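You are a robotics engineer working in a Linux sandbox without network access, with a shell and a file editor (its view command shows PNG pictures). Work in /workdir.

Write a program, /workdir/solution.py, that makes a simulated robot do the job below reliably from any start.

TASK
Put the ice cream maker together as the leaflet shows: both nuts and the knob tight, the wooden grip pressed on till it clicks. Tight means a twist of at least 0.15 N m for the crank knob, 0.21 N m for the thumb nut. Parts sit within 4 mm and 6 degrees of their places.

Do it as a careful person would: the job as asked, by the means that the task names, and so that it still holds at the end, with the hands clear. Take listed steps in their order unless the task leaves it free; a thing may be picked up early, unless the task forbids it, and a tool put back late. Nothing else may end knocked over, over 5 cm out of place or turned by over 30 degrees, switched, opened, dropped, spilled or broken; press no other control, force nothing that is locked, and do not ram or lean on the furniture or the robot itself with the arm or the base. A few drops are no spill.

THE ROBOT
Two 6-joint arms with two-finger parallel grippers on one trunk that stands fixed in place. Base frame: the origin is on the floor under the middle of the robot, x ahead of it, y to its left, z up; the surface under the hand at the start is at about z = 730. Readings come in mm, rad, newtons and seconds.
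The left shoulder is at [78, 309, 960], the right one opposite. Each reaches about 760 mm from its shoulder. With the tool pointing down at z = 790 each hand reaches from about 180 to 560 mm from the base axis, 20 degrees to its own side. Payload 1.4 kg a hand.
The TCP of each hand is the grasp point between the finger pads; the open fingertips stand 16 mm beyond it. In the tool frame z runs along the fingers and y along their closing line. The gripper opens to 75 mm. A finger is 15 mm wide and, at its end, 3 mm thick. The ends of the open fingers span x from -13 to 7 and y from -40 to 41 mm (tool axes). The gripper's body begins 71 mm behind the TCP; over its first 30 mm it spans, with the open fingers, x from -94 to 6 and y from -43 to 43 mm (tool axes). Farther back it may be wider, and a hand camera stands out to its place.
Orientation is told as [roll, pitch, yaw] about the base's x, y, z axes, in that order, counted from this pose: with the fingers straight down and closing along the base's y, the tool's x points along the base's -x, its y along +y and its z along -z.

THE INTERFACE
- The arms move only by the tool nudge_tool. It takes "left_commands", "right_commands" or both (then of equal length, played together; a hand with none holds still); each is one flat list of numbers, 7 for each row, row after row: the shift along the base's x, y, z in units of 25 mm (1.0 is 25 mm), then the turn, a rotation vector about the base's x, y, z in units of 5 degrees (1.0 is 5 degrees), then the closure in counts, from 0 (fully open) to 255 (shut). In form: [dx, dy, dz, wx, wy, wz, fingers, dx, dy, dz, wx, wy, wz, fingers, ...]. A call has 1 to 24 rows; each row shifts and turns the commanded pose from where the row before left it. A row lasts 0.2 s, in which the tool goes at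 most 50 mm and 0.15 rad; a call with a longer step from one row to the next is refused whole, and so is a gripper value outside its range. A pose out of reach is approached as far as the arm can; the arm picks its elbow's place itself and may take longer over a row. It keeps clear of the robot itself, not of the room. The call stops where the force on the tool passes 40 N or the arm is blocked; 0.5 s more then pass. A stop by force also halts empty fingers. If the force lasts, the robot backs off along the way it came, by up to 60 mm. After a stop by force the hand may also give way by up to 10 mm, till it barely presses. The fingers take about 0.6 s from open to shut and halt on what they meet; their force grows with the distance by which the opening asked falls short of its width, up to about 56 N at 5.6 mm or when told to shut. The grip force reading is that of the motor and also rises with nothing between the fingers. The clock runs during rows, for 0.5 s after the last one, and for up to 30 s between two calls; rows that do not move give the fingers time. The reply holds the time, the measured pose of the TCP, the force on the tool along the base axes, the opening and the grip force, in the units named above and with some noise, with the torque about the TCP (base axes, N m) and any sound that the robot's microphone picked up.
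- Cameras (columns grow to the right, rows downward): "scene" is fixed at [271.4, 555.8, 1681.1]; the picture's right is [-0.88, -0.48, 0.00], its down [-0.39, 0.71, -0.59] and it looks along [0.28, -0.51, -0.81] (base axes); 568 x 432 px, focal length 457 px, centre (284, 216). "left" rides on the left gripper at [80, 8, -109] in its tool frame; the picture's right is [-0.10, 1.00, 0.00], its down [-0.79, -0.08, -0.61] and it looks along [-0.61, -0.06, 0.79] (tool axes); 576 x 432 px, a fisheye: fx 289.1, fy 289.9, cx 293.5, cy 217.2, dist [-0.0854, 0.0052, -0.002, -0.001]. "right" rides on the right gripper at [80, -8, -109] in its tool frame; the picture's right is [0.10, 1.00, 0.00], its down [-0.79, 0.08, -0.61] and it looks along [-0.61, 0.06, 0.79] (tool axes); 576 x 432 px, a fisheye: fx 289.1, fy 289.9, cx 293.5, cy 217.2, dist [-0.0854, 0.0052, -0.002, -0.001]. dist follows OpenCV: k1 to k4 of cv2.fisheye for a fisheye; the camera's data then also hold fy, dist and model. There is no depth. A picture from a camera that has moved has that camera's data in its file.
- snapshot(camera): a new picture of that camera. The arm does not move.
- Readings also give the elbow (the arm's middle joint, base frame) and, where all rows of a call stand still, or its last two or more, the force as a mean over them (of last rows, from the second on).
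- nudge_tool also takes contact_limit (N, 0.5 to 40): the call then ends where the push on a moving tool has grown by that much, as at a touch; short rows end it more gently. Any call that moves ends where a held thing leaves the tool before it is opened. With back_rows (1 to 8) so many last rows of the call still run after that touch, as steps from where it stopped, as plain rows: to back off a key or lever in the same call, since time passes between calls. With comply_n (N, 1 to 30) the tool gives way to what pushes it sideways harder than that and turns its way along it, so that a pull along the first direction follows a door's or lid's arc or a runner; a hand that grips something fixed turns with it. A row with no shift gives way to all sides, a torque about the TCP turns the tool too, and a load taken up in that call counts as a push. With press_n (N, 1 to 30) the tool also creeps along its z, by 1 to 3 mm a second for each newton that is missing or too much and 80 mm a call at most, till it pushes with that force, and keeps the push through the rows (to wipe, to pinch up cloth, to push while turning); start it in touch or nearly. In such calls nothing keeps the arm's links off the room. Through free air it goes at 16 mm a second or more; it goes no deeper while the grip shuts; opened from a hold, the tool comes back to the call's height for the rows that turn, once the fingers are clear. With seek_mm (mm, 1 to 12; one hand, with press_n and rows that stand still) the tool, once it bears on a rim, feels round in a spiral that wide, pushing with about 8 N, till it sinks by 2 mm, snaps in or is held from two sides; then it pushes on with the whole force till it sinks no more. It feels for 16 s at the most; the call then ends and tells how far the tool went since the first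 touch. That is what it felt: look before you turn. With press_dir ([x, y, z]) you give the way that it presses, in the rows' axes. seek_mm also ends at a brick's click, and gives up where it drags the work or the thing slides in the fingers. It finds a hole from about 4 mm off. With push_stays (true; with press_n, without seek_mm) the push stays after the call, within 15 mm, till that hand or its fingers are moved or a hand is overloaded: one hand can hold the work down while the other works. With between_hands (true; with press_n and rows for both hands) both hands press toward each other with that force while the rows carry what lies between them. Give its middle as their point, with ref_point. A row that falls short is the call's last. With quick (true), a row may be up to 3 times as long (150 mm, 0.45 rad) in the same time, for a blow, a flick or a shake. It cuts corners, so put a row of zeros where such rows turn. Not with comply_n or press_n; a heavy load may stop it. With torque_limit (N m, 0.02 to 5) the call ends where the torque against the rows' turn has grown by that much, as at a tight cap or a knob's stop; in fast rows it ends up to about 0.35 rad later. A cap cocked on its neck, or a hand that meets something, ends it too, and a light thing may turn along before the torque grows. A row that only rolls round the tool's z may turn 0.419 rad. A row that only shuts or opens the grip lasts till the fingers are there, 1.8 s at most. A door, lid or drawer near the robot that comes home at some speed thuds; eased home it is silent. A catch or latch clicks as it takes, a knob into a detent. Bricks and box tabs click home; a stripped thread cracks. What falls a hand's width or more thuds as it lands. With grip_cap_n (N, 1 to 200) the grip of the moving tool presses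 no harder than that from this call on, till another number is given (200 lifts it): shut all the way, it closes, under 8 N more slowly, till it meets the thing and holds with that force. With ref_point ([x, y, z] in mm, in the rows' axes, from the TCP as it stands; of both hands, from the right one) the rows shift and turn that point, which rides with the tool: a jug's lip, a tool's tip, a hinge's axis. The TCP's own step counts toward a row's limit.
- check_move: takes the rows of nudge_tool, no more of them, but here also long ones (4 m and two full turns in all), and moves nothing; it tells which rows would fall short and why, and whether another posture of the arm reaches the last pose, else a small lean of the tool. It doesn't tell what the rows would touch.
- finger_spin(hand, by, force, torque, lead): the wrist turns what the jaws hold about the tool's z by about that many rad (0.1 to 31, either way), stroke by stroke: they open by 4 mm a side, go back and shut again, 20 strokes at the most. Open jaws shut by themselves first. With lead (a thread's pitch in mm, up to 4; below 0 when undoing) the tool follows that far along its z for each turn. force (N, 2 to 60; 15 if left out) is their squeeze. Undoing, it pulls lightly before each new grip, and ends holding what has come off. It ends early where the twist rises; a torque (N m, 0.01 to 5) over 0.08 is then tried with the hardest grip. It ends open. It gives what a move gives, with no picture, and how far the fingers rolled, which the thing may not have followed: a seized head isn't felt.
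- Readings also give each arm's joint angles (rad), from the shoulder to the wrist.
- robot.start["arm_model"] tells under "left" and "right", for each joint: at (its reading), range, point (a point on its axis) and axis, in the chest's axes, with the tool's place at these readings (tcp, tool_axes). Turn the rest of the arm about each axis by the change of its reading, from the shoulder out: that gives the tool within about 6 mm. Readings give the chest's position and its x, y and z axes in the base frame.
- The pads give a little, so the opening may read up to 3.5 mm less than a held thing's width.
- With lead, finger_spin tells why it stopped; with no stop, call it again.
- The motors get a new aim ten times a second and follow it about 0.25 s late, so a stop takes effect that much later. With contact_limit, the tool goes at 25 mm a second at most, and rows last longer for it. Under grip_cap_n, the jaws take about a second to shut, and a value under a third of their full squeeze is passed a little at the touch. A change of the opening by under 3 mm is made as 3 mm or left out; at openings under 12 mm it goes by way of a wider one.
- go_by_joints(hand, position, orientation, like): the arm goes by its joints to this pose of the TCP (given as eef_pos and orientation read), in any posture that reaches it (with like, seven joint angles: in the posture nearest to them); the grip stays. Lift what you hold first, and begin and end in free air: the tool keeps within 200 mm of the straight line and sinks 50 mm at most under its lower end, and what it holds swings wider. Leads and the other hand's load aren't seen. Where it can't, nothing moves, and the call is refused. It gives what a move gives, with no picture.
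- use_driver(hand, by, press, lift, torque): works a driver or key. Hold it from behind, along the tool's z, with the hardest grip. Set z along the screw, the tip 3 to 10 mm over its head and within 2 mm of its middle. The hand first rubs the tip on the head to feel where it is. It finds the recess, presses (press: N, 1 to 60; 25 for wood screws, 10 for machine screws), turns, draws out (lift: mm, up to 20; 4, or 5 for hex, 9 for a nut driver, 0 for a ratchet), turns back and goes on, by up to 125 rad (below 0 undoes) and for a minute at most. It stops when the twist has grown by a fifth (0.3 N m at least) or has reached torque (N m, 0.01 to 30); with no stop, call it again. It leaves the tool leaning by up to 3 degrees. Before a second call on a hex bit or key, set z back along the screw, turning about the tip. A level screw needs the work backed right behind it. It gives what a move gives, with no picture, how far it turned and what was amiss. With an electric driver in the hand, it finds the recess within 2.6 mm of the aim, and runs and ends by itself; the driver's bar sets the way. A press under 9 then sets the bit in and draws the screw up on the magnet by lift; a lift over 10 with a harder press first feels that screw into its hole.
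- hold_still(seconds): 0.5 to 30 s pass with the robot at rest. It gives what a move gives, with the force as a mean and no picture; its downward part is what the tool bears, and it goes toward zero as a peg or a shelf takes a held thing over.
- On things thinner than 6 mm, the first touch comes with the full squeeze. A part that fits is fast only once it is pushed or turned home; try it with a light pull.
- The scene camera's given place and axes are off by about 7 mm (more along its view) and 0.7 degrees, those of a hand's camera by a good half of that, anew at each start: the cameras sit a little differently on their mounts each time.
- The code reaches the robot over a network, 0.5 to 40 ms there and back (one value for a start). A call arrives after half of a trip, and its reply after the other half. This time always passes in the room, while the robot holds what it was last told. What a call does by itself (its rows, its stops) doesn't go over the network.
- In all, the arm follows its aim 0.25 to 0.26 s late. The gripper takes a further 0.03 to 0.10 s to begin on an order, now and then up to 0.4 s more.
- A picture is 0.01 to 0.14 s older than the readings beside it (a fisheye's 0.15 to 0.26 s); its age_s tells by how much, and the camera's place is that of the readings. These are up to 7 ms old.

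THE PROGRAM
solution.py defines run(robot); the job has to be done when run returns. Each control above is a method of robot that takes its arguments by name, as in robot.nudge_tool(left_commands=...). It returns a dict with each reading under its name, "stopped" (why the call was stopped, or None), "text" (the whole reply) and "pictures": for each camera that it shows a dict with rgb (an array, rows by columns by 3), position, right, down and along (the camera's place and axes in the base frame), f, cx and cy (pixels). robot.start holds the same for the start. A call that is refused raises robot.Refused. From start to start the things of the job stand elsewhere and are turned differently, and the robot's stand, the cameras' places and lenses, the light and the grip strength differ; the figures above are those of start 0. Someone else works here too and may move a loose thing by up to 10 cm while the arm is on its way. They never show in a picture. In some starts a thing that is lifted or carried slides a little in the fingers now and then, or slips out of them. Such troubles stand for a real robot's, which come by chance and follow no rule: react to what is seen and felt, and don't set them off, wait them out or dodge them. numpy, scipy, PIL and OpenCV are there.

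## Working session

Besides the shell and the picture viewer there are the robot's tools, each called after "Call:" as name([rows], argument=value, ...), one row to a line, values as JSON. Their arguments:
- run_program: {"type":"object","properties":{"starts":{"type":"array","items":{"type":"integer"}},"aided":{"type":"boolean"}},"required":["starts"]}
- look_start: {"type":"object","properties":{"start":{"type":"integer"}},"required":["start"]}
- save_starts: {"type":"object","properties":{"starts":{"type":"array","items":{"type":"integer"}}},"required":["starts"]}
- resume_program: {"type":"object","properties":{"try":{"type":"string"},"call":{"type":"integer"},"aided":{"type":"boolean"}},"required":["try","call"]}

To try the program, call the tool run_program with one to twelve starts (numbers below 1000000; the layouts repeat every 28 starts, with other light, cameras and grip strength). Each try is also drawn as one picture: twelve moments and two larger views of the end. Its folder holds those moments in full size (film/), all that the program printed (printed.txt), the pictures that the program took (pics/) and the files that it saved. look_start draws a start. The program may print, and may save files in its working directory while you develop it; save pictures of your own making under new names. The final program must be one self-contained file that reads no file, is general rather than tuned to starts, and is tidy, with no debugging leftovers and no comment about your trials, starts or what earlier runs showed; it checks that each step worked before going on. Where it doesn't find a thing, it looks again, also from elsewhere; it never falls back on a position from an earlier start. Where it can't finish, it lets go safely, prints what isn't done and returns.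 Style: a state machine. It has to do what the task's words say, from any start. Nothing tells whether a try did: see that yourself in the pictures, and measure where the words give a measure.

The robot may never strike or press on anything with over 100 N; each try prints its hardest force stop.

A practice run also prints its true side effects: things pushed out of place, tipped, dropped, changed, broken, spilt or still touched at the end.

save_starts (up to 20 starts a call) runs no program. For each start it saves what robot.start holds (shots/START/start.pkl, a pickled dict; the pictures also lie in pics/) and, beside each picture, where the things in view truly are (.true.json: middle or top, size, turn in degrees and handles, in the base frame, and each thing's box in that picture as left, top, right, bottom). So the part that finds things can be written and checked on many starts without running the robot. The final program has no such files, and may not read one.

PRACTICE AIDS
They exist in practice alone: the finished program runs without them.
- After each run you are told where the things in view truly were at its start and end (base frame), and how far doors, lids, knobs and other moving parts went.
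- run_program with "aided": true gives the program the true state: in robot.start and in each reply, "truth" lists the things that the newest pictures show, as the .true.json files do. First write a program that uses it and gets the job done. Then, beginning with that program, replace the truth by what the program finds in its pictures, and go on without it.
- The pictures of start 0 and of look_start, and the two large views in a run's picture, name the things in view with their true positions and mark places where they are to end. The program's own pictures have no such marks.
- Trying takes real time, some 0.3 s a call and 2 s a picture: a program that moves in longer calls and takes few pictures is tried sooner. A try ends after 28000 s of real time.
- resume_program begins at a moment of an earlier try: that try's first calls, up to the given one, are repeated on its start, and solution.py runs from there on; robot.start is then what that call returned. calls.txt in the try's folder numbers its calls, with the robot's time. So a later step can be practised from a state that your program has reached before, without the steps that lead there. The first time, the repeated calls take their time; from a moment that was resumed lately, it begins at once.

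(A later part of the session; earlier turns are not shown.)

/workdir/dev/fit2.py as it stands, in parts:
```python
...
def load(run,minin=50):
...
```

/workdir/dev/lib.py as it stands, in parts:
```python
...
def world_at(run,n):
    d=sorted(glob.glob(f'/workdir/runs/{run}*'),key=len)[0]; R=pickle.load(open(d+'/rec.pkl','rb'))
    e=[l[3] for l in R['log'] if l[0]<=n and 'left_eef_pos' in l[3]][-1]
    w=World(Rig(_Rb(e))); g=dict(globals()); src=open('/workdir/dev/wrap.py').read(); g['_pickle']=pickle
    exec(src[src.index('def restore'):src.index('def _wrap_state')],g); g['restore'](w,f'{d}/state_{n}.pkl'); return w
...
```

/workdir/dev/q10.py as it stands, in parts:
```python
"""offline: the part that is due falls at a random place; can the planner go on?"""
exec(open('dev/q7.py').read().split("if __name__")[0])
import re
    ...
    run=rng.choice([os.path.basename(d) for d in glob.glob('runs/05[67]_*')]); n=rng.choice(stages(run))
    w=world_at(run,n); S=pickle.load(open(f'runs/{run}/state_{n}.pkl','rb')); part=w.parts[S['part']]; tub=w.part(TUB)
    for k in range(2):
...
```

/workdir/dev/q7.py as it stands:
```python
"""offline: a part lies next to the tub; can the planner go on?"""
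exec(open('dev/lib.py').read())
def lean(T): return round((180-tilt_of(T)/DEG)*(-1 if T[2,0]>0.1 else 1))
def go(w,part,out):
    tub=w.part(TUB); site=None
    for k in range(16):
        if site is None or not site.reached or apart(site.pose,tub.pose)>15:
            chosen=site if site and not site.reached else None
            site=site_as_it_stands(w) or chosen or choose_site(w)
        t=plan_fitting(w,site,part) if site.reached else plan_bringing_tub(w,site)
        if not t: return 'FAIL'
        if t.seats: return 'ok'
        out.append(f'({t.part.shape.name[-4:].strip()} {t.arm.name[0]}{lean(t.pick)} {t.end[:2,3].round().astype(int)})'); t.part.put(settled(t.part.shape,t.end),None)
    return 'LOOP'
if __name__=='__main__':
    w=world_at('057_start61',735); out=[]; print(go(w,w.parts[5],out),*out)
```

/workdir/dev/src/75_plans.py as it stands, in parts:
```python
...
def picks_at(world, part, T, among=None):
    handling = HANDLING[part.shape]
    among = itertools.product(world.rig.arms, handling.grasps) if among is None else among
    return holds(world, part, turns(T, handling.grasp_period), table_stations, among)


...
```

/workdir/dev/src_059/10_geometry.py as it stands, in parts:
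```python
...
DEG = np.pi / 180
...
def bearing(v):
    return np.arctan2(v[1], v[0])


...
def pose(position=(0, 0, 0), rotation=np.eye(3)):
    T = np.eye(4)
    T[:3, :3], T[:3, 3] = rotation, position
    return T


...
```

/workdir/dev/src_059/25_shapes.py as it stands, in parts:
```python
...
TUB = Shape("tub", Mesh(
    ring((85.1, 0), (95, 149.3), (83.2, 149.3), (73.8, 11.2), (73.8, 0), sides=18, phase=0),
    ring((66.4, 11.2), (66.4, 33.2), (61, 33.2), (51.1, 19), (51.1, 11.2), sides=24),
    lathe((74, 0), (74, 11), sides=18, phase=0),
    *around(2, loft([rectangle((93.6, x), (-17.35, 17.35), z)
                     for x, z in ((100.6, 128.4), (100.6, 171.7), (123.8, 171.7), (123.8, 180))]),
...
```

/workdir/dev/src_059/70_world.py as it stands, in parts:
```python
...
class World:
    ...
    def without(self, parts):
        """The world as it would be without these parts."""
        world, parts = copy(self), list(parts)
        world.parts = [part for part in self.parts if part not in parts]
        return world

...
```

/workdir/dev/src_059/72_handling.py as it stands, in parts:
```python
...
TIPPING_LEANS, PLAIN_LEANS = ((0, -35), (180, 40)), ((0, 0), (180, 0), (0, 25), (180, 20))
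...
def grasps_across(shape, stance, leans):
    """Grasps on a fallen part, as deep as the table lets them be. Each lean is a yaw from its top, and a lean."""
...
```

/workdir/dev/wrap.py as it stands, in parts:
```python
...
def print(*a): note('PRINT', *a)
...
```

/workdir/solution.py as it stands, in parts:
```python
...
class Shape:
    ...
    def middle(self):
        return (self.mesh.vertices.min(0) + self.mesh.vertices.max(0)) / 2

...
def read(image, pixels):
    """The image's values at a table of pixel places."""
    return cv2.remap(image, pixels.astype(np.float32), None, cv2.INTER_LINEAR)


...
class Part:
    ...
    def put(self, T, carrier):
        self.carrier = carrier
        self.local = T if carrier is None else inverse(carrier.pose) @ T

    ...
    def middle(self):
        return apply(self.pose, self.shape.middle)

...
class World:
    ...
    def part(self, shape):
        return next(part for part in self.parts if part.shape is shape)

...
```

```bash
cd /workdir; cat dev/src/50_calibration.py; sed -n 46,160p dev/src/10_geometry.py
```

```text
# ------------------------------------------------------------- calibration

def see_fingers(pictures):
    """Where the fingers stand from where the camera's nominal mount would show them."""
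    camera = nominal_mount(pictures[0].side)
    still = replace(pictures[0], rgb=np.median([picture.rgb for picture in pictures], 0),
                    tool=pose(), camera=camera)
    root = np.block([[camera[:3, :3] * (2.5, 2.5, 4.5), skew(camera[:3, 3]) * 0.3 * DEG],
                     [np.zeros((3, 3)), np.eye(3) * 0.3 * DEG]])
    return fit(fingers(round(still.opening)), pose(), root @ root.T, [still])


def features_of(picture):
    grey = cv2.cvtColor(np.clip(picture.tones, 0, 255), cv2.COLOR_RGB2GRAY).astype(np.uint8)
    detector = cv2.SIFT_create(1200, contrastThreshold=0.02, enable_precise_upscale=True)
    spots, looks = detector.detectAndCompute(grey, picture.mask([], 12))
    return picture.lens.rays(np.array([spot.pt for spot in spots])), np.sqrt(looks / looks.sum(1)[:, None])


def matches(a, b, features_a, features_b):
    """The pairs of features that show the same spot in two pictures."""
    (rays_a, looks_a), (rays_b, looks_b) = features_a, features_b
    unlike = 1.0001 - looks_a @ looks_b.T
    i, j = np.arange(len(rays_a)), unlike.argmin(1)
    first, second = np.partition(unlike, 1, 1)[:, :2].T
    plane = np.cross(rays_a @ a.camera[:3, :3].T, rays_b[j] @ b.camera[:3, :3].T)
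    good = (unlike.argmin(0)[j] == i) & (first < 0.6 * second)
    good &= abs(plane @ unit(a.eye - b.eye)) < 0.2
    i, j = i[good], j[good]
    if len(i) >= 15:
        agree = cv2.findEssentialMat(rays_a[i, :2] / rays_a[i, 2:], rays_b[j, :2] / rays_b[j, 2:],
                                     np.eye(3), cv2.USAC_ACCURATE, 0.999, 0.005)[1]
        if agree is not None and agree.sum() >= 15:
            return np.column_stack([i, j])[agree.ravel() > 0]
    return np.zeros((0, 2), int)


def sightings_in(pictures):
    """For spots of the room seen three times or more: picture, spot and ray of each sighting."""
    features = [features_of(picture) for picture in pictures]
    starts = np.cumsum([0] + [len(rays) for rays, _ in features])
    pairs = np.vstack([matches(pictures[i], pictures[j], features[i], features[j]) + starts[[i, j]]
                       for i, j in itertools.combinations(range(len(pictures)), 2)])
    links = sparse.coo_matrix((np.ones(len(pairs)), pairs.T), shape=(starts[-1],) * 2)
    spot = connected_components(links, directed=False)[1]
    view = np.repeat(np.arange(len(pictures)), np.diff(starts))
    both = spot * len(pictures) + view
    keep = np.bincount(both)[both] == 1
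    keep &= np.bincount(spot, keep)[spot] >= 3
    rays = np.vstack([rays for rays, _ in features])
    return view[keep], np.unique(spot[keep], return_inverse=True)[1], rays[keep]


def block_rows(blocks, columns):
    """A sparse matrix with one block in each row of blocks."""
    return sparse.bsr_matrix((blocks, columns, np.arange(len(blocks) + 1))).tocsr()


def calibrate(pictures):
    """Each arm's joint offsets and camera mount, by bundle adjustment of its pictures.

    The unknowns are, for each arm, six joint offsets and six corrections to what
    the fingers tell of the mount, then six small joint errors for each picture.
    The pictures get their corrected poses. The spots of the room are returned too.
    """
    hands = {side: see_fingers([p for p in pictures if p.side == side]) for side in (1, -1)}
    stiffness = block_diag(*[block for hand in hands.values() for block in (
        np.eye(6) / (3 * DEG) ** 2, np.linalg.inv(hand.covariance + spread(0.2, 0.3, 0.03, 0.03)))],
        np.eye(6 * len(pictures)) / (0.1 * DEG) ** 2)
    x = np.zeros((4 + len(pictures), 6))

    def mount(side):
        return inverse(moved(hands[side].pose, x[2 - side, :3], x[2 - side, 3:])) @ nominal_mount(side)

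    def place_cameras():
        rates = np.zeros((len(pictures), 6, *x.shape))
        for k, p in enumerate(pictures):
            q = p.joints + x[1 - p.side] + x[4 + k]
            p.tool = forward(p.side, q)
            p.camera = p.tool @ mount(p.side)
            axes = p.tool[:3, :3]
            rates[k, :, 1 - p.side] = rates[k, :, 4 + k] = jacobian(p.side, q, p.eye)
            rates[k, :, 2 - p.side] = np.block([[-axes, skew(p.eye - p.tool[:3, 3]) @ axes],
                                                [np.zeros((3, 3)), -axes]])
        cameras = np.array([p.camera for p in pictures])[view]
        return cameras[:, :3, 3], np.einsum("nij,nj->ni", cameras[:, :3, :3], rays), rates.reshape(-1, x.size)

    def per_spot(values):
        sums = np.zeros((spot.max() + 1, *values.shape[1:]))
        np.add.at(sums, spot, values)
        return sums

    view, spot, rays = sightings_in(pictures)
    eyes, seen, rates = place_cameras()
    across = np.eye(3) * 1.002 - seen[:, :, None] * seen[:, None]
    spots = np.linalg.solve(per_spot(across), per_spot(across @ (eyes + 1000 * seen)[..., None]))[..., 0]
    for tolerance in np.r_[np.geomspace(0.08, 0.0015, 22), [0.0015] * 8]:
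        distance = length(spots[spot] - eyes)[:, None, None]
        expected = unit(spots[spot] - eyes)
        misses = length(expected - seen)
        weights = (tolerance ** 2 + misses ** 2)[:, None, None] ** -0.5
        by_spot = weights * (np.eye(3) - expected[:, :, None] * expected[:, None]) / distance
        own = per_spot(by_spot.transpose(0, 2, 1) @ by_spot + np.eye(3) / (0.5 * distance) ** 2)
        own = block_rows(np.linalg.inv(own), np.arange(len(own)))
        by_view = block_rows(np.concatenate([-by_spot, weights * skew(seen)], 2), view)
        by_view.resize(by_view.shape[0], len(rates))
        by_spot, errors = block_rows(by_spot, spot), (weights[:, 0] * (expected - seen)).ravel()
        shared, pull = by_view.T @ by_spot, by_spot.T @ errors
        reduced = (by_view.T @ by_view - shared @ own @ shared.T).toarray()
        step = -np.linalg.solve(stiffness + rates.T @ reduced @ rates, stiffness @ x.ravel()
                                + rates.T @ (by_view.T @ errors - shared @ (own @ pull)))
        spots -= (own @ (pull + shared.T @ (rates @ step))).reshape(-1, 3)
        x += step.reshape(x.shape)
        eyes, seen, rates = place_cameras()
    if np.median(np.bincount(view, misses < 0.004)) < 20:
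        raise Setback("the cameras' pictures do not agree")
    agreeing = (misses < 0.003)[:, None]
    sure = (per_spot(agreeing)[:, 0] >= 3) & (length(per_spot(agreeing * seen)) < 0.985 * per_spot(agreeing)[:, 0])
    return {side: (x[1 - side], mount(side)) for side in hands}, spots[sure]

def wrap(angle, period=2 * np.pi):
    return (angle + period / 2) % period - period / 2


def heading(angle):
    return vec(np.cos(angle), np.sin(angle), 0)


def bearing(v):
    return np.arctan2(v[1], v[0])


def rot_x(a):
    c, s = np.cos(a), np.sin(a)
    return np.array([[1, 0, 0], [0, c, -s], [0, s, c]])


def rot_y(a):
    c, s = np.cos(a), np.sin(a)
    return np.array([[c, 0, s], [0, 1, 0], [-s, 0, c]])


def rot_z(a):
    c, s = np.cos(a), np.sin(a)
    return np.array([[c, -s, 0], [s, c, 0], [0, 0, 1]])


def rot(rotation_vector):
    return cv2.Rodrigues(np.array(rotation_vector, float))[0]


def rotation_vector(matrix):
    return Rotation.from_matrix(matrix).as_rotvec()


def skew(v):
    """The matrices of the cross product with v."""
    return np.cross(np.eye(3), v[..., None, :])


def pose(position=(0, 0, 0), rotation=np.eye(3)):
    T = np.eye(4)
    T[:3, :3], T[:3, 3] = rotation, position
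    return T


def inverse(T):
    return pose(-T[:3, 3] @ T[:3, :3], T[:3, :3].T)


def apply(T, points):
    return np.asarray(points, float) @ T[:3, :3].T + T[:3, 3]


def moved(T, shift=(0, 0, 0), turn=(0, 0, 0)):
    """T shifted, and turned about its own origin, in the base's axes."""
    return pose(T[:3, 3] + shift, rot(turn) @ T[:3, :3])


def raised(T, height):
    return moved(T, UP * height)


def spun(T, centre, angle):
    """T turned about the upright line through the centre."""
    return upright(centre, angle) @ pose(-centre) @ T


def turns(T, period):
    """The pose after each turn about its z by this period, or by small steps if that is 0."""
    return [T @ pose(rotation=rot_z(angle)) for angle in np.arange(0, 6.28, period or 15 * DEG)]


def between(a, b, share):
    shift, turn = difference(b, a)
    return moved(a, share * shift, share * turn)


def difference(goal, now):
    """The shift and the turn that bring the pose now to the goal."""
    return goal[:3, 3] - now[:3, 3], rotation_vector(goal[:3, :3] @ now[:3, :3].T)


def upright(position, yaw=0.0):
    return pose(position, rot_z(yaw))


def yaw_of(T):
    return bearing(T[:3, 0])


def levelled(T):
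    return upright(T[:3, 3], yaw_of(T))


def tilt_of(T):
    return np.arccos(np.clip(T[2, 2], -1, 1))


def apart(a, b):
    """The level distance between two poses."""
    return length(a[:2, 3] - b[:2, 3])


FINGERS_DOWN = np.diag([-1.0, 1.0, -1.0])


def tool_axes(yaw, lean=0.0):
    """Fingers that point down and lean towards yaw, closing across it."""
    return rot_z(yaw) @ rot_y(-lean) @ FINGERS_DOWN


# -------------------------------------------------------------- kinematics
```

```bash
cd /workdir; cat dev/src/*.py > solution.py; python3 -m py_compile solution.py; awk 'length>120' solution.py; cat > dev/q11.py <<'EOF'
exec(open('dev/q7.py').read().split("if __name__")[0])
for f in sorted(glob.glob('/tmp/fail_*')):
    run,n,T=pickle.load(open(f,'rb')); w=world_at(run,n); S=pickle.load(open(f'runs/{run}/state_{n}.pkl','rb')); part=w.parts[S['part']]; part.put(T,None); out=[]
    try: r=go(w,part,out)
    except Setback as e: r='SET '+str(e)
    print(r,part.shape.name[-6:],part.middle[:2].round(),len(out),end='; ',flush=True)
EOF
(python3 dev/q11.py > /tmp/qa.txt 2>&1; python3 dev/p1.py $(seq 0 9) > /tmp/p1a.txt 2>&1) & python3 dev/p1.py $(seq 10 27) > /tmp/p1b.txt 2>&1; wait; cat /tmp/qa.txt; echo; cat /tmp/p1a.txt /tmp/p1b.txt | wc -l; grep -c "FAIL\|Error" /tmp/p1a.txt /tmp/p1b.txt; grep -l "tub is not where" runs/0[45]*/notes.txt
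```

```text
FAIL can [495.  75.] 1; FAIL mb nut [532. 215.] 1; FAIL can [559. 337.] 2; ok crank [320.  20.] 4; FAIL ushing [253.  84.] 1; FAIL knob [246. 251.] 1; FAIL crank [415. 197.] 2; ok mb nut [440. 340.] 5; ok knob [420. 440.] 5; FAIL knob [621. 223.] 0; FAIL dasher [602. 430.] 1; FAIL crank [196. 154.] 2; FAIL knob [229.  59.] 1; FAIL can [557. 284.] 4; FAIL can [411. 331.] 3; FAIL can [566. 231.] 1; 
28
/tmp/p1a.txt:0
/tmp/p1b.txt:0
runs/044_start14/notes.txt
runs/050_start15/notes.txt
runs/050_start16/notes.txt
runs/050_start17/notes.txt
runs/052_start20/notes.txt
```

```bash
cd /workdir; cat > dev/q12.py <<'EOF'
exec(open('dev/q7.py').read().split("if __name__")[0])
ims=[]
for f in sorted(glob.glob('/tmp/fail_*')):
    run,n,T=pickle.load(open(f,'rb')); w=world_at(run,n); S=pickle.load(open(f'runs/{run}/state_{n}.pkl','rb')); part=w.parts[S['part']]; part.put(T,None); out=[]
    try: r=go(w,part,out)
    except Setback as e: r='SET '+str(e)
    if r=='ok': continue
    def cnt(w,leans): return len(picks_at(w,part,part.pose,list(itertools.product(w.rig.arms,grasps_across(part.shape,part.stance,leans)))))
    bare=w.without(p for p in w.parts if p is not part)
    print(r,part.shape.name[-6:],part.middle[:2].round(),'axis %.0f'%(bearing(part.pose[:3,2])/DEG),'tub',w.part(TUB).pose[:2,3].round(),'plain/tips',cnt(w,PLAIN_LEANS),cnt(w,TIPPING_LEANS),'bare',cnt(bare,PLAIN_LEANS),cnt(bare,TIPPING_LEANS),*out,flush=True)
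EOF
python3 dev/q12.py | cut -c1-200
```

```text
FAIL can [495.  75.] axis 56 tub [387. 181.] plain/tips 0 0 bare 3 3 (lid l20 [580 500])
FAIL mb nut [532. 215.] axis 62 tub [387. 132.] plain/tips 0 0 bare 4 0 (tub l4 [387 132])
FAIL can [559. 337.] axis 1 tub [273. 277.] plain/tips 0 0 bare 0 0 (tub l4 [300 235]) (tub l4 [273 277])
FAIL ushing [253.  84.] axis 166 tub [424. 206.] plain/tips 0 0 bare 1 0 (tub l4 [424 206])
FAIL knob [246. 251.] axis 2 tub [466. 182.] plain/tips 0 0 bare 0 1 (tub l15 [466 182])
FAIL crank [415. 197.] axis -147 tub [319. -22.] plain/tips 0 0 bare 2 3 (tub l4 [293  75]) (tub r4 [319 -22])
FAIL knob [621. 223.] axis 169 tub [388. 278.] plain/tips 0 0 bare 0 1
FAIL dasher [602. 430.] axis 7 tub [361. 192.] plain/tips 0 0 bare 0 0 (tub l16 [361 191])
FAIL crank [196. 154.] axis 154 tub [523. 176.] plain/tips 0 0 bare 0 0 (tub l4 [423 169]) (tub l4 [523 176])
FAIL knob [229.  59.] axis -164 tub [391. 235.] plain/tips 0 0 bare 0 0 (tub l4 [391 235])
FAIL can [557. 284.] axis -7 tub [285. 124.] plain/tips 0 0 bare 0 0 (tub l16 [282 224]) (tub l4 [285 124]) (knob l15 [300 469]) (knob l40 [299 462])
FAIL can [411. 331.] axis -8 tub [634.  62.] plain/tips 0 0 bare 0 0 (tub l16 [454 118]) (tub l30 [553 121]) (tub l30 [634  62])
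FAIL can [566. 231.] axis 44 tub [382. 136.] plain/tips 0 0 bare 0 0 (tub l4 [383 136])
```

Call:
run_program(starts=[112,113,114,115,116,117,118,119], aided=false)

```text
start 112: the program ran to its end; ended at 1722 s after 1042 calls; force stops 0; side effects: none; picture: runs/060_start112/film.png
truly, at the start (base frame, mm): wooden tub middle [705.0, 93.0, 830.0], turned -177.0 degrees; cream can middle [479.0, 166.0, 802.0], turned -29.0 degrees; dasher middle [763.0, 300.0, 842.0], turned 144.0 degrees; can lid middle [457.0, 338.0, 744.0], turned 45.0 degrees; top frame middle [622.0, -325.0, 744.0], turned -126.0 degrees; white bushing middle [374.0, 75.0, 734.0], turned -45.0 degrees; crank middle [443.0, -212.0, 748.0], turned -79.0 degrees; thumb nut middle [441.0, 50.0, 737.0], turned 52.0 degrees; thumb nut middle [503.0, -407.0, 737.0], turned 172.0 degrees; crank knob middle [339.0, -199.0, 739.0], turned -111.0 degrees; wooden grip middle [462.0, -54.0, 742.0], turned 128.0 degrees
truly, at the end (base frame, mm): wooden tub middle [396.0, 281.0, 830.0], turned -94.0 degrees; cream can middle [396.0, 282.0, 814.0], turned -4.0 degrees; can lid middle [396.0, 282.0, 893.0], turned 55.0 degrees; top frame middle [397.0, 282.0, 925.0], turned -94.0 degrees; white bushing middle [396.0, 282.0, 943.0], turned -19.0 degrees; crank middle [385.0, 249.0, 966.0], turned -108.0 degrees; thumb nut middle [403.0, 389.0, 928.0], turned -160.0 degrees; thumb nut middle [389.0, 173.0, 928.0], turned -54.0 degrees; crank knob middle [396.0, 282.0, 970.0], turned -6.0 degrees; wooden grip middle [374.0, 214.0, 985.0], turned -103.0 degrees
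truly, parts that move: radio volume knob turns from 0 (shut) to 270 (open) degrees: 0 at the start, 0 to 0 on the way, 0 at the end; radio tuning knob turns from 0 (shut) to 270 (open) degrees: 0 at the start, 0 to 0 on the way, 0 at the end
The thumb nut is tight with 0.33 N m.
The thumb nut is tight with 0.33 N m.
The knob is tight with 0.31 N m.

start 113: the program ran to its end; ended at 2094 s after 1264 calls; force stops 0; side effects: none; picture: runs/060_start113/film.png
truly, at the start (base frame, mm): wooden tub middle [386.0, 239.0, 830.0], turned -88.0 degrees; cream can middle [428.0, 446.0, 802.0], turned 165.0 degrees; dasher middle [706.0, 438.0, 842.0], turned -7.0 degrees; can lid middle [394.0, 655.0, 744.0], turned -6.0 degrees; top frame middle [541.0, -122.0, 744.0], turned 87.0 degrees; white bushing middle [368.0, -225.0, 734.0], turned -146.0 degrees; crank middle [403.0, -30.0, 748.0], turned 123.0 degrees; thumb nut middle [631.0, 299.0, 737.0], turned 93.0 degrees; thumb nut middle [330.0, -37.0, 737.0], turned -127.0 degrees; crank knob middle [331.0, -170.0, 739.0], turned -72.0 degrees; wooden grip middle [474.0, -43.0, 742.0], turned -89.0 degrees
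truly, at the end (base frame, mm): wooden tub middle [385.0, 239.0, 830.0], turned -87.0 degrees; cream can middle [385.0, 239.0, 814.0], turned 154.0 degrees; can lid middle [385.0, 239.0, 893.0], turned -94.0 degrees; top frame middle [384.0, 239.0, 925.0], turned 93.0 degrees; white bushing middle [385.0, 239.0, 943.0], turned -83.0 degrees; crank middle [355.0, 222.0, 966.0], turned -150.0 degrees; thumb nut middle [390.0, 131.0, 928.0], turned -179.0 degrees; thumb nut middle [379.0, 346.0, 928.0], turned 41.0 degrees; crank knob middle [385.0, 239.0, 970.0], turned 25.0 degrees; wooden grip middle [323.0, 203.0, 985.0], turned -134.0 degrees
truly, parts that move: radio volume knob turns from 0 (shut) to 270 (open) degrees: 0 at the start, 0 to 0 on the way, 0 at the end; radio tuning knob turns from 0 (shut) to 270 (open) degrees: 0 at the start, 0 to 0 on the way, 0 at the end
Setback: the left arm did not get through (stopped in row 7 (left hand): the held thing left the tool; the commanded pose is now the measured one).
Setback: the left arm did not get through (stopped in row 9 (left hand): the held thing left the tool; the commanded pose is now the measured one).
Setback: the lid is not where it was.
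Setback: the left arm did not get through (stopped in row 8 (left hand): the held thing left the tool; the commanded pose is now the measured one).
The thumb nut is tight with 0.44 N m.
The thumb nut is tight with 0.42 N m.
The knob is tight with 0.30 N m.

start 114: the program ran to its end; ended at 1714 s after 1009 calls; force stops 0; side effects: none; picture: runs/060_start114/film.png
truly, at the start (base frame, mm): wooden tub middle [537.0, 237.0, 830.0], turned 100.0 degrees; cream can middle [319.0, 215.0, 802.0], turned -81.0 degrees; dasher middle [551.0, 471.0, 842.0], turned 153.0 degrees; can lid middle [316.0, 394.0, 744.0], turned -65.0 degrees; top frame middle [535.0, -185.0, 744.0], turned -96.0 degrees; white bushing middle [557.0, 37.0, 734.0], turned -13.0 degrees; crank middle [617.0, -175.0, 748.0], turned 62.0 degrees; thumb nut middle [306.0, 48.0, 737.0], turned -93.0 degrees; thumb nut middle [321.0, -228.0, 737.0], turned -152.0 degrees; crank knob middle [362.0, 8.0, 739.0], turned -100.0 degrees; wooden grip middle [439.0, -49.0, 742.0], turned 104.0 degrees
truly, at the end (base frame, mm): wooden tub middle [408.0, 217.0, 830.0], turned 76.0 degrees; cream can middle [407.0, 217.0, 814.0], turned -79.0 degrees; can lid middle [408.0, 217.0, 893.0], turned 136.0 degrees; top frame middle [408.0, 218.0, 925.0], turned -104.0 degrees; white bushing middle [408.0, 217.0, 943.0], turned 2.0 degrees; crank middle [376.0, 203.0, 966.0], turned -156.0 degrees; thumb nut middle [381.0, 112.0, 928.0], turned 26.0 degrees; thumb nut middle [435.0, 322.0, 928.0], turned 48.0 degrees; crank knob middle [408.0, 217.0, 970.0], turned 37.0 degrees; wooden grip middle [342.0, 188.0, 985.0], turned -143.0 degrees
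The thumb nut is tight with 0.41 N m.
The thumb nut is tight with 0.33 N m.
The knob is tight with 0.34 N m.

start 115: the program ran to its end; ended at 1657 s after 974 calls; force stops 0; side effects: none; picture: runs/060_start115/film.png
truly, at the start (base frame, mm): wooden tub middle [628.0, 211.0, 830.0], turned -158.0 degrees; cream can middle [343.0, 174.0, 802.0], turned -5.0 degrees; dasher middle [619.0, 456.0, 842.0], turned 20.0 degrees; can lid middle [370.0, 385.0, 744.0], turned -14.0 degrees; top frame middle [513.0, -241.0, 744.0], turned 97.0 degrees; white bushing middle [326.0, -115.0, 734.0], turned 37.0 degrees; crank middle [348.0, 52.0, 748.0], turned 69.0 degrees; thumb nut middle [418.0, -207.0, 737.0], turned 68.0 degrees; thumb nut middle [442.0, -22.0, 737.0], turned -72.0 degrees; crank knob middle [288.0, 55.0, 739.0], turned 99.0 degrees; wooden grip middle [423.0, -320.0, 742.0], turned -4.0 degrees
truly, at the end (base frame, mm): wooden tub middle [380.0, 286.0, 830.0], turned -94.0 degrees; cream can middle [379.0, 286.0, 814.0], turned 4.0 degrees; can lid middle [379.0, 286.0, 893.0], turned 57.0 degrees; top frame middle [379.0, 286.0, 925.0], turned 86.0 degrees; white bushing middle [379.0, 286.0, 943.0], turned 97.0 degrees; crank middle [362.0, 256.0, 966.0], turned -118.0 degrees; thumb nut middle [388.0, 394.0, 928.0], turned -101.0 degrees; thumb nut middle [372.0, 178.0, 928.0], turned -27.0 degrees; crank knob middle [379.0, 286.0, 970.0], turned -111.0 degrees; wooden grip middle [345.0, 223.0, 985.0], turned 177.0 degrees
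The thumb nut is tight with 0.33 N m.
The thumb nut is tight with 0.35 N m.
The knob is tight with 0.29 N m.

start 116: the program ran to its end; ended at 1749 s after 1019 calls; force stops 0; side effects: none; picture: runs/060_start116/film.png
truly, at the start (base frame, mm): wooden tub middle [547.0, 87.0, 830.0], turned 9.0 degrees; cream can middle [245.0, 162.0, 802.0], turned -22.0 degrees; dasher middle [489.0, 288.0, 842.0], turned 128.0 degrees; can lid middle [317.0, 10.0, 744.0], turned 112.0 degrees; top frame middle [378.0, -248.0, 744.0], turned -83.0 degrees; white bushing middle [529.0, -261.0, 734.0], turned -84.0 degrees; crank middle [297.0, -139.0, 748.0], turned -80.0 degrees; thumb nut middle [262.0, -275.0, 737.0], turned 138.0 degrees; thumb nut middle [331.0, -416.0, 737.0], turned 91.0 degrees; crank knob middle [209.0, -265.0, 739.0], turned -35.0 degrees; wooden grip middle [413.0, -524.0, 742.0], turned -32.0 degrees
truly, at the end (base frame, mm): wooden tub middle [335.0, 160.0, 830.0], turned 61.0 degrees; cream can middle [333.0, 160.0, 814.0], turned -8.0 degrees; can lid middle [334.0, 160.0, 893.0], turned 174.0 degrees; top frame middle [334.0, 160.0, 925.0], turned -119.0 degrees; white bushing middle [334.0, 161.0, 943.0], turned -7.0 degrees; crank middle [341.0, 127.0, 966.0], turned -78.0 degrees; thumb nut middle [387.0, 254.0, 928.0], turned -138.0 degrees; thumb nut middle [282.0, 66.0, 928.0], turned -166.0 degrees; crank knob middle [333.0, 161.0, 970.0], turned 153.0 degrees; wooden grip middle [349.0, 91.0, 985.0], turned -65.0 degrees
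truly, parts that move: radio volume knob turns from 0 (shut) to 270 (open) degrees: 0 at the start, 0 to 0 on the way, 0 at the end
The thumb nut is tight with 0.36 N m.
The thumb nut is tight with 0.46 N m.
The knob is tight with 0.35 N m.

start 117: the program ran to its end; ended at 1715 s after 1017 calls; force stops 0; side effects: none; picture: runs/060_start117/film.png
truly, at the start (base frame, mm): wooden tub middle [529.0, 177.0, 830.0], turned 107.0 degrees; cream can middle [310.0, 203.0, 802.0], turned 17.0 degrees; dasher middle [428.0, 406.0, 842.0], turned -169.0 degrees; can lid middle [283.0, 436.0, 744.0], turned -74.0 degrees; top frame middle [434.0, -390.0, 744.0], turned 171.0 degrees; white bushing middle [259.0, 84.0, 734.0], turned 89.0 degrees; crank middle [325.0, -195.0, 748.0], turned -119.0 degrees; thumb nut middle [518.0, -72.0, 737.0], turned 43.0 degrees; thumb nut middle [465.0, -319.0, 737.0], turned -6.0 degrees; crank knob middle [367.0, -14.0, 739.0], turned -49.0 degrees; wooden grip middle [304.0, -290.0, 742.0], turned -30.0 degrees; leaflet middle [710.0, -259.0, 863.0], turned -88.0 degrees
truly, at the end (base frame, mm): wooden tub middle [418.0, 203.0, 830.0], turned 75.0 degrees; cream can middle [419.0, 204.0, 814.0], turned -2.0 degrees; can lid middle [419.0, 204.0, 893.0], turned -41.0 degrees; top frame middle [419.0, 203.0, 925.0], turned 76.0 degrees; white bushing middle [419.0, 204.0, 943.0], turned 139.0 degrees; crank middle [403.0, 173.0, 966.0], turned -117.0 degrees; thumb nut middle [391.0, 98.0, 928.0], turned 85.0 degrees; thumb nut middle [445.0, 307.0, 928.0], turned -152.0 degrees; crank knob middle [419.0, 204.0, 970.0], turned 79.0 degrees; wooden grip middle [386.0, 140.0, 985.0], turned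 -95.0 degrees
The thumb nut is tight with 0.33 N m.
The thumb nut is tight with 0.38 N m.
The knob is tight with 0.28 N m.

start 118: the program ran to its end; ended at 1738 s after 1043 calls; force stops 0; side effects: none; picture: runs/060_start118/film.png
truly, at the start (base frame, mm): wooden tub middle [531.0, 171.0, 830.0], turned 89.0 degrees; cream can middle [347.0, 187.0, 802.0], turned -61.0 degrees; dasher middle [419.0, 382.0, 842.0], turned 6.0 degrees; can lid middle [349.0, 594.0, 744.0], turned 87.0 degrees; top frame middle [465.0, -81.0, 744.0], turned 163.0 degrees; white bushing middle [422.0, -246.0, 734.0], turned -169.0 degrees; crank middle [318.0, -209.0, 748.0], turned -85.0 degrees; thumb nut middle [433.0, -338.0, 737.0], turned 165.0 degrees; thumb nut middle [264.0, -28.0, 737.0], turned 123.0 degrees; crank knob middle [323.0, 78.0, 739.0], turned -39.0 degrees; wooden grip middle [491.0, -250.0, 742.0], turned 45.0 degrees
truly, at the end (base frame, mm): wooden tub middle [357.0, 146.0, 830.0], turned 63.0 degrees; cream can middle [356.0, 147.0, 814.0], turned -70.0 degrees; can lid middle [357.0, 147.0, 893.0], turned 29.0 degrees; top frame middle [357.0, 147.0, 925.0], turned -117.0 degrees; white bushing middle [356.0, 147.0, 943.0], turned -124.0 degrees; crank middle [333.0, 121.0, 966.0], turned -132.0 degrees; thumb nut middle [308.0, 50.0, 928.0], turned -61.0 degrees; thumb nut middle [406.0, 243.0, 928.0], turned -79.0 degrees; crank knob middle [356.0, 146.0, 970.0], turned 143.0 degrees; wooden grip middle [308.0, 93.0, 985.0], turned 162.0 degrees
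The thumb nut is tight with 0.35 N m.
Setback: the thumb nut is not where it was.
The thumb nut is tight with 0.36 N m.
The knob is tight with 0.38 N m.

start 119: the program ran to its end; ended at 1718 s after 1085 calls; force stops 0; side effects: none; picture: runs/060_start119/film.png
truly, at the start (base frame, mm): wooden tub middle [626.0, 125.0, 830.0], turned -22.0 degrees; cream can middle [376.0, 176.0, 802.0], turned 29.0 degrees; dasher middle [576.0, 382.0, 842.0], turned -106.0 degrees; can lid middle [356.0, 401.0, 744.0], turned -97.0 degrees; top frame middle [577.0, -198.0, 744.0], turned 88.0 degrees; white bushing middle [393.0, 58.0, 734.0], turned 79.0 degrees; crank middle [422.0, -369.0, 748.0], turned -152.0 degrees; thumb nut middle [352.0, -128.0, 737.0], turned 126.0 degrees; thumb nut middle [543.0, -369.0, 737.0], turned -167.0 degrees; crank knob middle [438.0, -303.0, 739.0], turned 46.0 degrees; wooden grip middle [445.0, -158.0, 742.0], turned -143.0 degrees
truly, at the end (base frame, mm): wooden tub middle [371.0, 138.0, 830.0], turned 63.0 degrees; cream can middle [372.0, 138.0, 814.0], turned 16.0 degrees; can lid middle [372.0, 138.0, 893.0], turned -94.0 degrees; top frame middle [372.0, 137.0, 925.0], turned 63.0 degrees; white bushing middle [373.0, 138.0, 943.0], turned 1.0 degrees; crank middle [342.0, 117.0, 963.0], turned -147.0 degrees; thumb nut middle [421.0, 234.0, 928.0], turned -168.0 degrees; thumb nut middle [321.0, 43.0, 928.0], turned 18.0 degrees; crank knob middle [373.0, 138.0, 975.0], turned 2.0 degrees; wooden grip middle [445.0, -158.0, 742.0], turned -143.0 degrees
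The thumb nut is tight with 0.37 N m.
The thumb nut is tight with 0.42 N m.
Setback: a pose is out of the left arm's reach.
Setback: a pose is out of the left arm's reach.
Setback: a pose is out of the left arm's reach.
Setback: a pose is out of the left arm's reach.
Setback: a pose is out of the left arm's reach.
Setback: a pose is out of the left arm's reach.
Setback: a pose is out of the left arm's reach.
Setback: a pose is out of the left arm's reach.
Setback: a pose is out of the left arm's reach.
Setback: a pose is out of the left arm's reach.
Setback: a pose is out of the left arm's reach.
Setback: a pose is out of the left arm's reach.
Not done: knob, wooden grip
```

```bash
cd /workdir; tail -150 runs/060_start119/calls.txt | awk '{printf "%s:%s ", $1, substr($4,1,2)} END {print ""}'; tail -150 runs/060_start119/calls.txt | awk 'NR%15==0'; ls runs/060_start119/pics | grep png | sort -n | tail -30 | tr '\n' ' '; python3 - <<'EOF'
import cv2,glob,numpy as np,json
d='runs/060_start119'
F=sorted((f for f in glob.glob(d+'/pics/*.png')),key=lambda f:int(f.split('/')[-1].split('_')[0]))[-28:]
ims=[]
for f in F:
    im=cv2.resize(cv2.imread(f),None,fx=0.5,fy=0.5,interpolation=cv2.INTER_AREA); cv2.putText(im,f.split('/')[-1][:-4],(5,15),0,0.5,(0,255,255),1); ims.append(im)
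cv2.imwrite('v/a.png',np.vstack([np.hstack(ims[i:i+7]) for i in range(0,28,7)]))
print(open(F[-1][:-3]+'json').read()[:600])
EOF
```

```text
936:nu 937:ho 938:sn 939:nu 940:nu 941:nu 942:nu 943:nu 944:nu 945:nu 946:nu 947:nu 948:nu 949:nu 950:nu 951:ho 952:sn 953:nu 954:ho 955:sn 956:nu 957:nu 958:nu 959:nu 960:nu 961:nu 962:nu 963:nu 964:nu 965:nu 966:nu 967:ho 968:sn 969:nu 970:ho 971:sn 972:nu 973:nu 974:nu 975:nu 976:nu 977:nu 978:nu 979:nu 980:nu 981:nu 982:nu 983:nu 984:ho 985:sn 986:nu 987:ho 988:sn 989:nu 990:nu 991:nu 992:nu 993:nu 994:nu 995:nu 996:nu 997:nu 998:nu 999:nu 1000:nu 1001:ho 1002:sn 1003:nu 1004:ho 1005:sn 1006:nu 1007:nu 1008:nu 1009:nu 1010:nu 1011:nu 1012:nu 1013:nu 1014:nu 1015:nu 1016:nu 1017:ho 1018:sn 1019:nu 1020:ho 1021:sn 1022:nu 1023:nu 1024:nu 1025:nu 1026:nu 1027:nu 1028:nu 1029:nu 1030:nu 1031:nu 1032:nu 1033:nu 1034:nu 1035:ho 1036:sn 1037:nu 1038:ho 1039:sn 1040:nu 1041:nu 1042:nu 1043:nu 1044:nu 1045:nu 1046:nu 1047:nu 1048:nu 1049:nu 1050:ho 1051:sn 1052:nu 1053:ho 1054:sn 1055:nu 1056:nu 1057:nu 1058:nu 1059:nu 1060:nu 1061:nu 1062:nu 1063:nu 1064:nu 1065:nu 1066:nu 1067:nu 1068:ho 1069:sn 1070:nu 1071:ho 1072:sn 1073:nu 1074:nu 1075:nu 1076:nu 1077:nu 1078:nu 1079:nu 1080:nu 1081:nu 1082:nu 1083:nu 1084:nu 1085:nu 
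950 1542.1 s nudge_tool
965 1561.0 s nudge_tool
980 1579.0 s nudge_tool
995 1597.6 s nudge_tool
1010 1615.9 s nudge_tool
1025 1634.2 s nudge_tool
1040 1653.4 s nudge_tool
1055 1672.1 s nudge_tool
1070 1690.9 s nudge_tool
1085 1717.6 s nudge_tool
894_right.png 904_right.png 908_left.png 916_left.png 920_left.png 924_left.png 935_left.png 944_right.png 964_left.png 967_right.png 980_left.png 983_right.png 997_left.png 1000_right.png 1014_left.png 1017_right.png 1030_left.png 1033_right.png 1047_left.png 1050_right.png 1065_left.png 1068_right.png 1081_left.png 1084_right.png 1099_left.png 1102_right.png 1114_left.png 1117_right.png 1133_left.png 1136_right.png {"position": [158.8, 25.2, 918.5], "right": [-0.3767, 0.9199, -0.1091], "down": [-0.4929, -0.0993, 0.8644], "along": [0.7844, 0.3794, 0.4908], "f": 289.1, "cx": 293.5, "cy": 217.2, "fy": 289.9, "dist": [-0.0854, 0.0052, -0.002, -0.001], "model": "fisheye", "age_s": 0.224}
```

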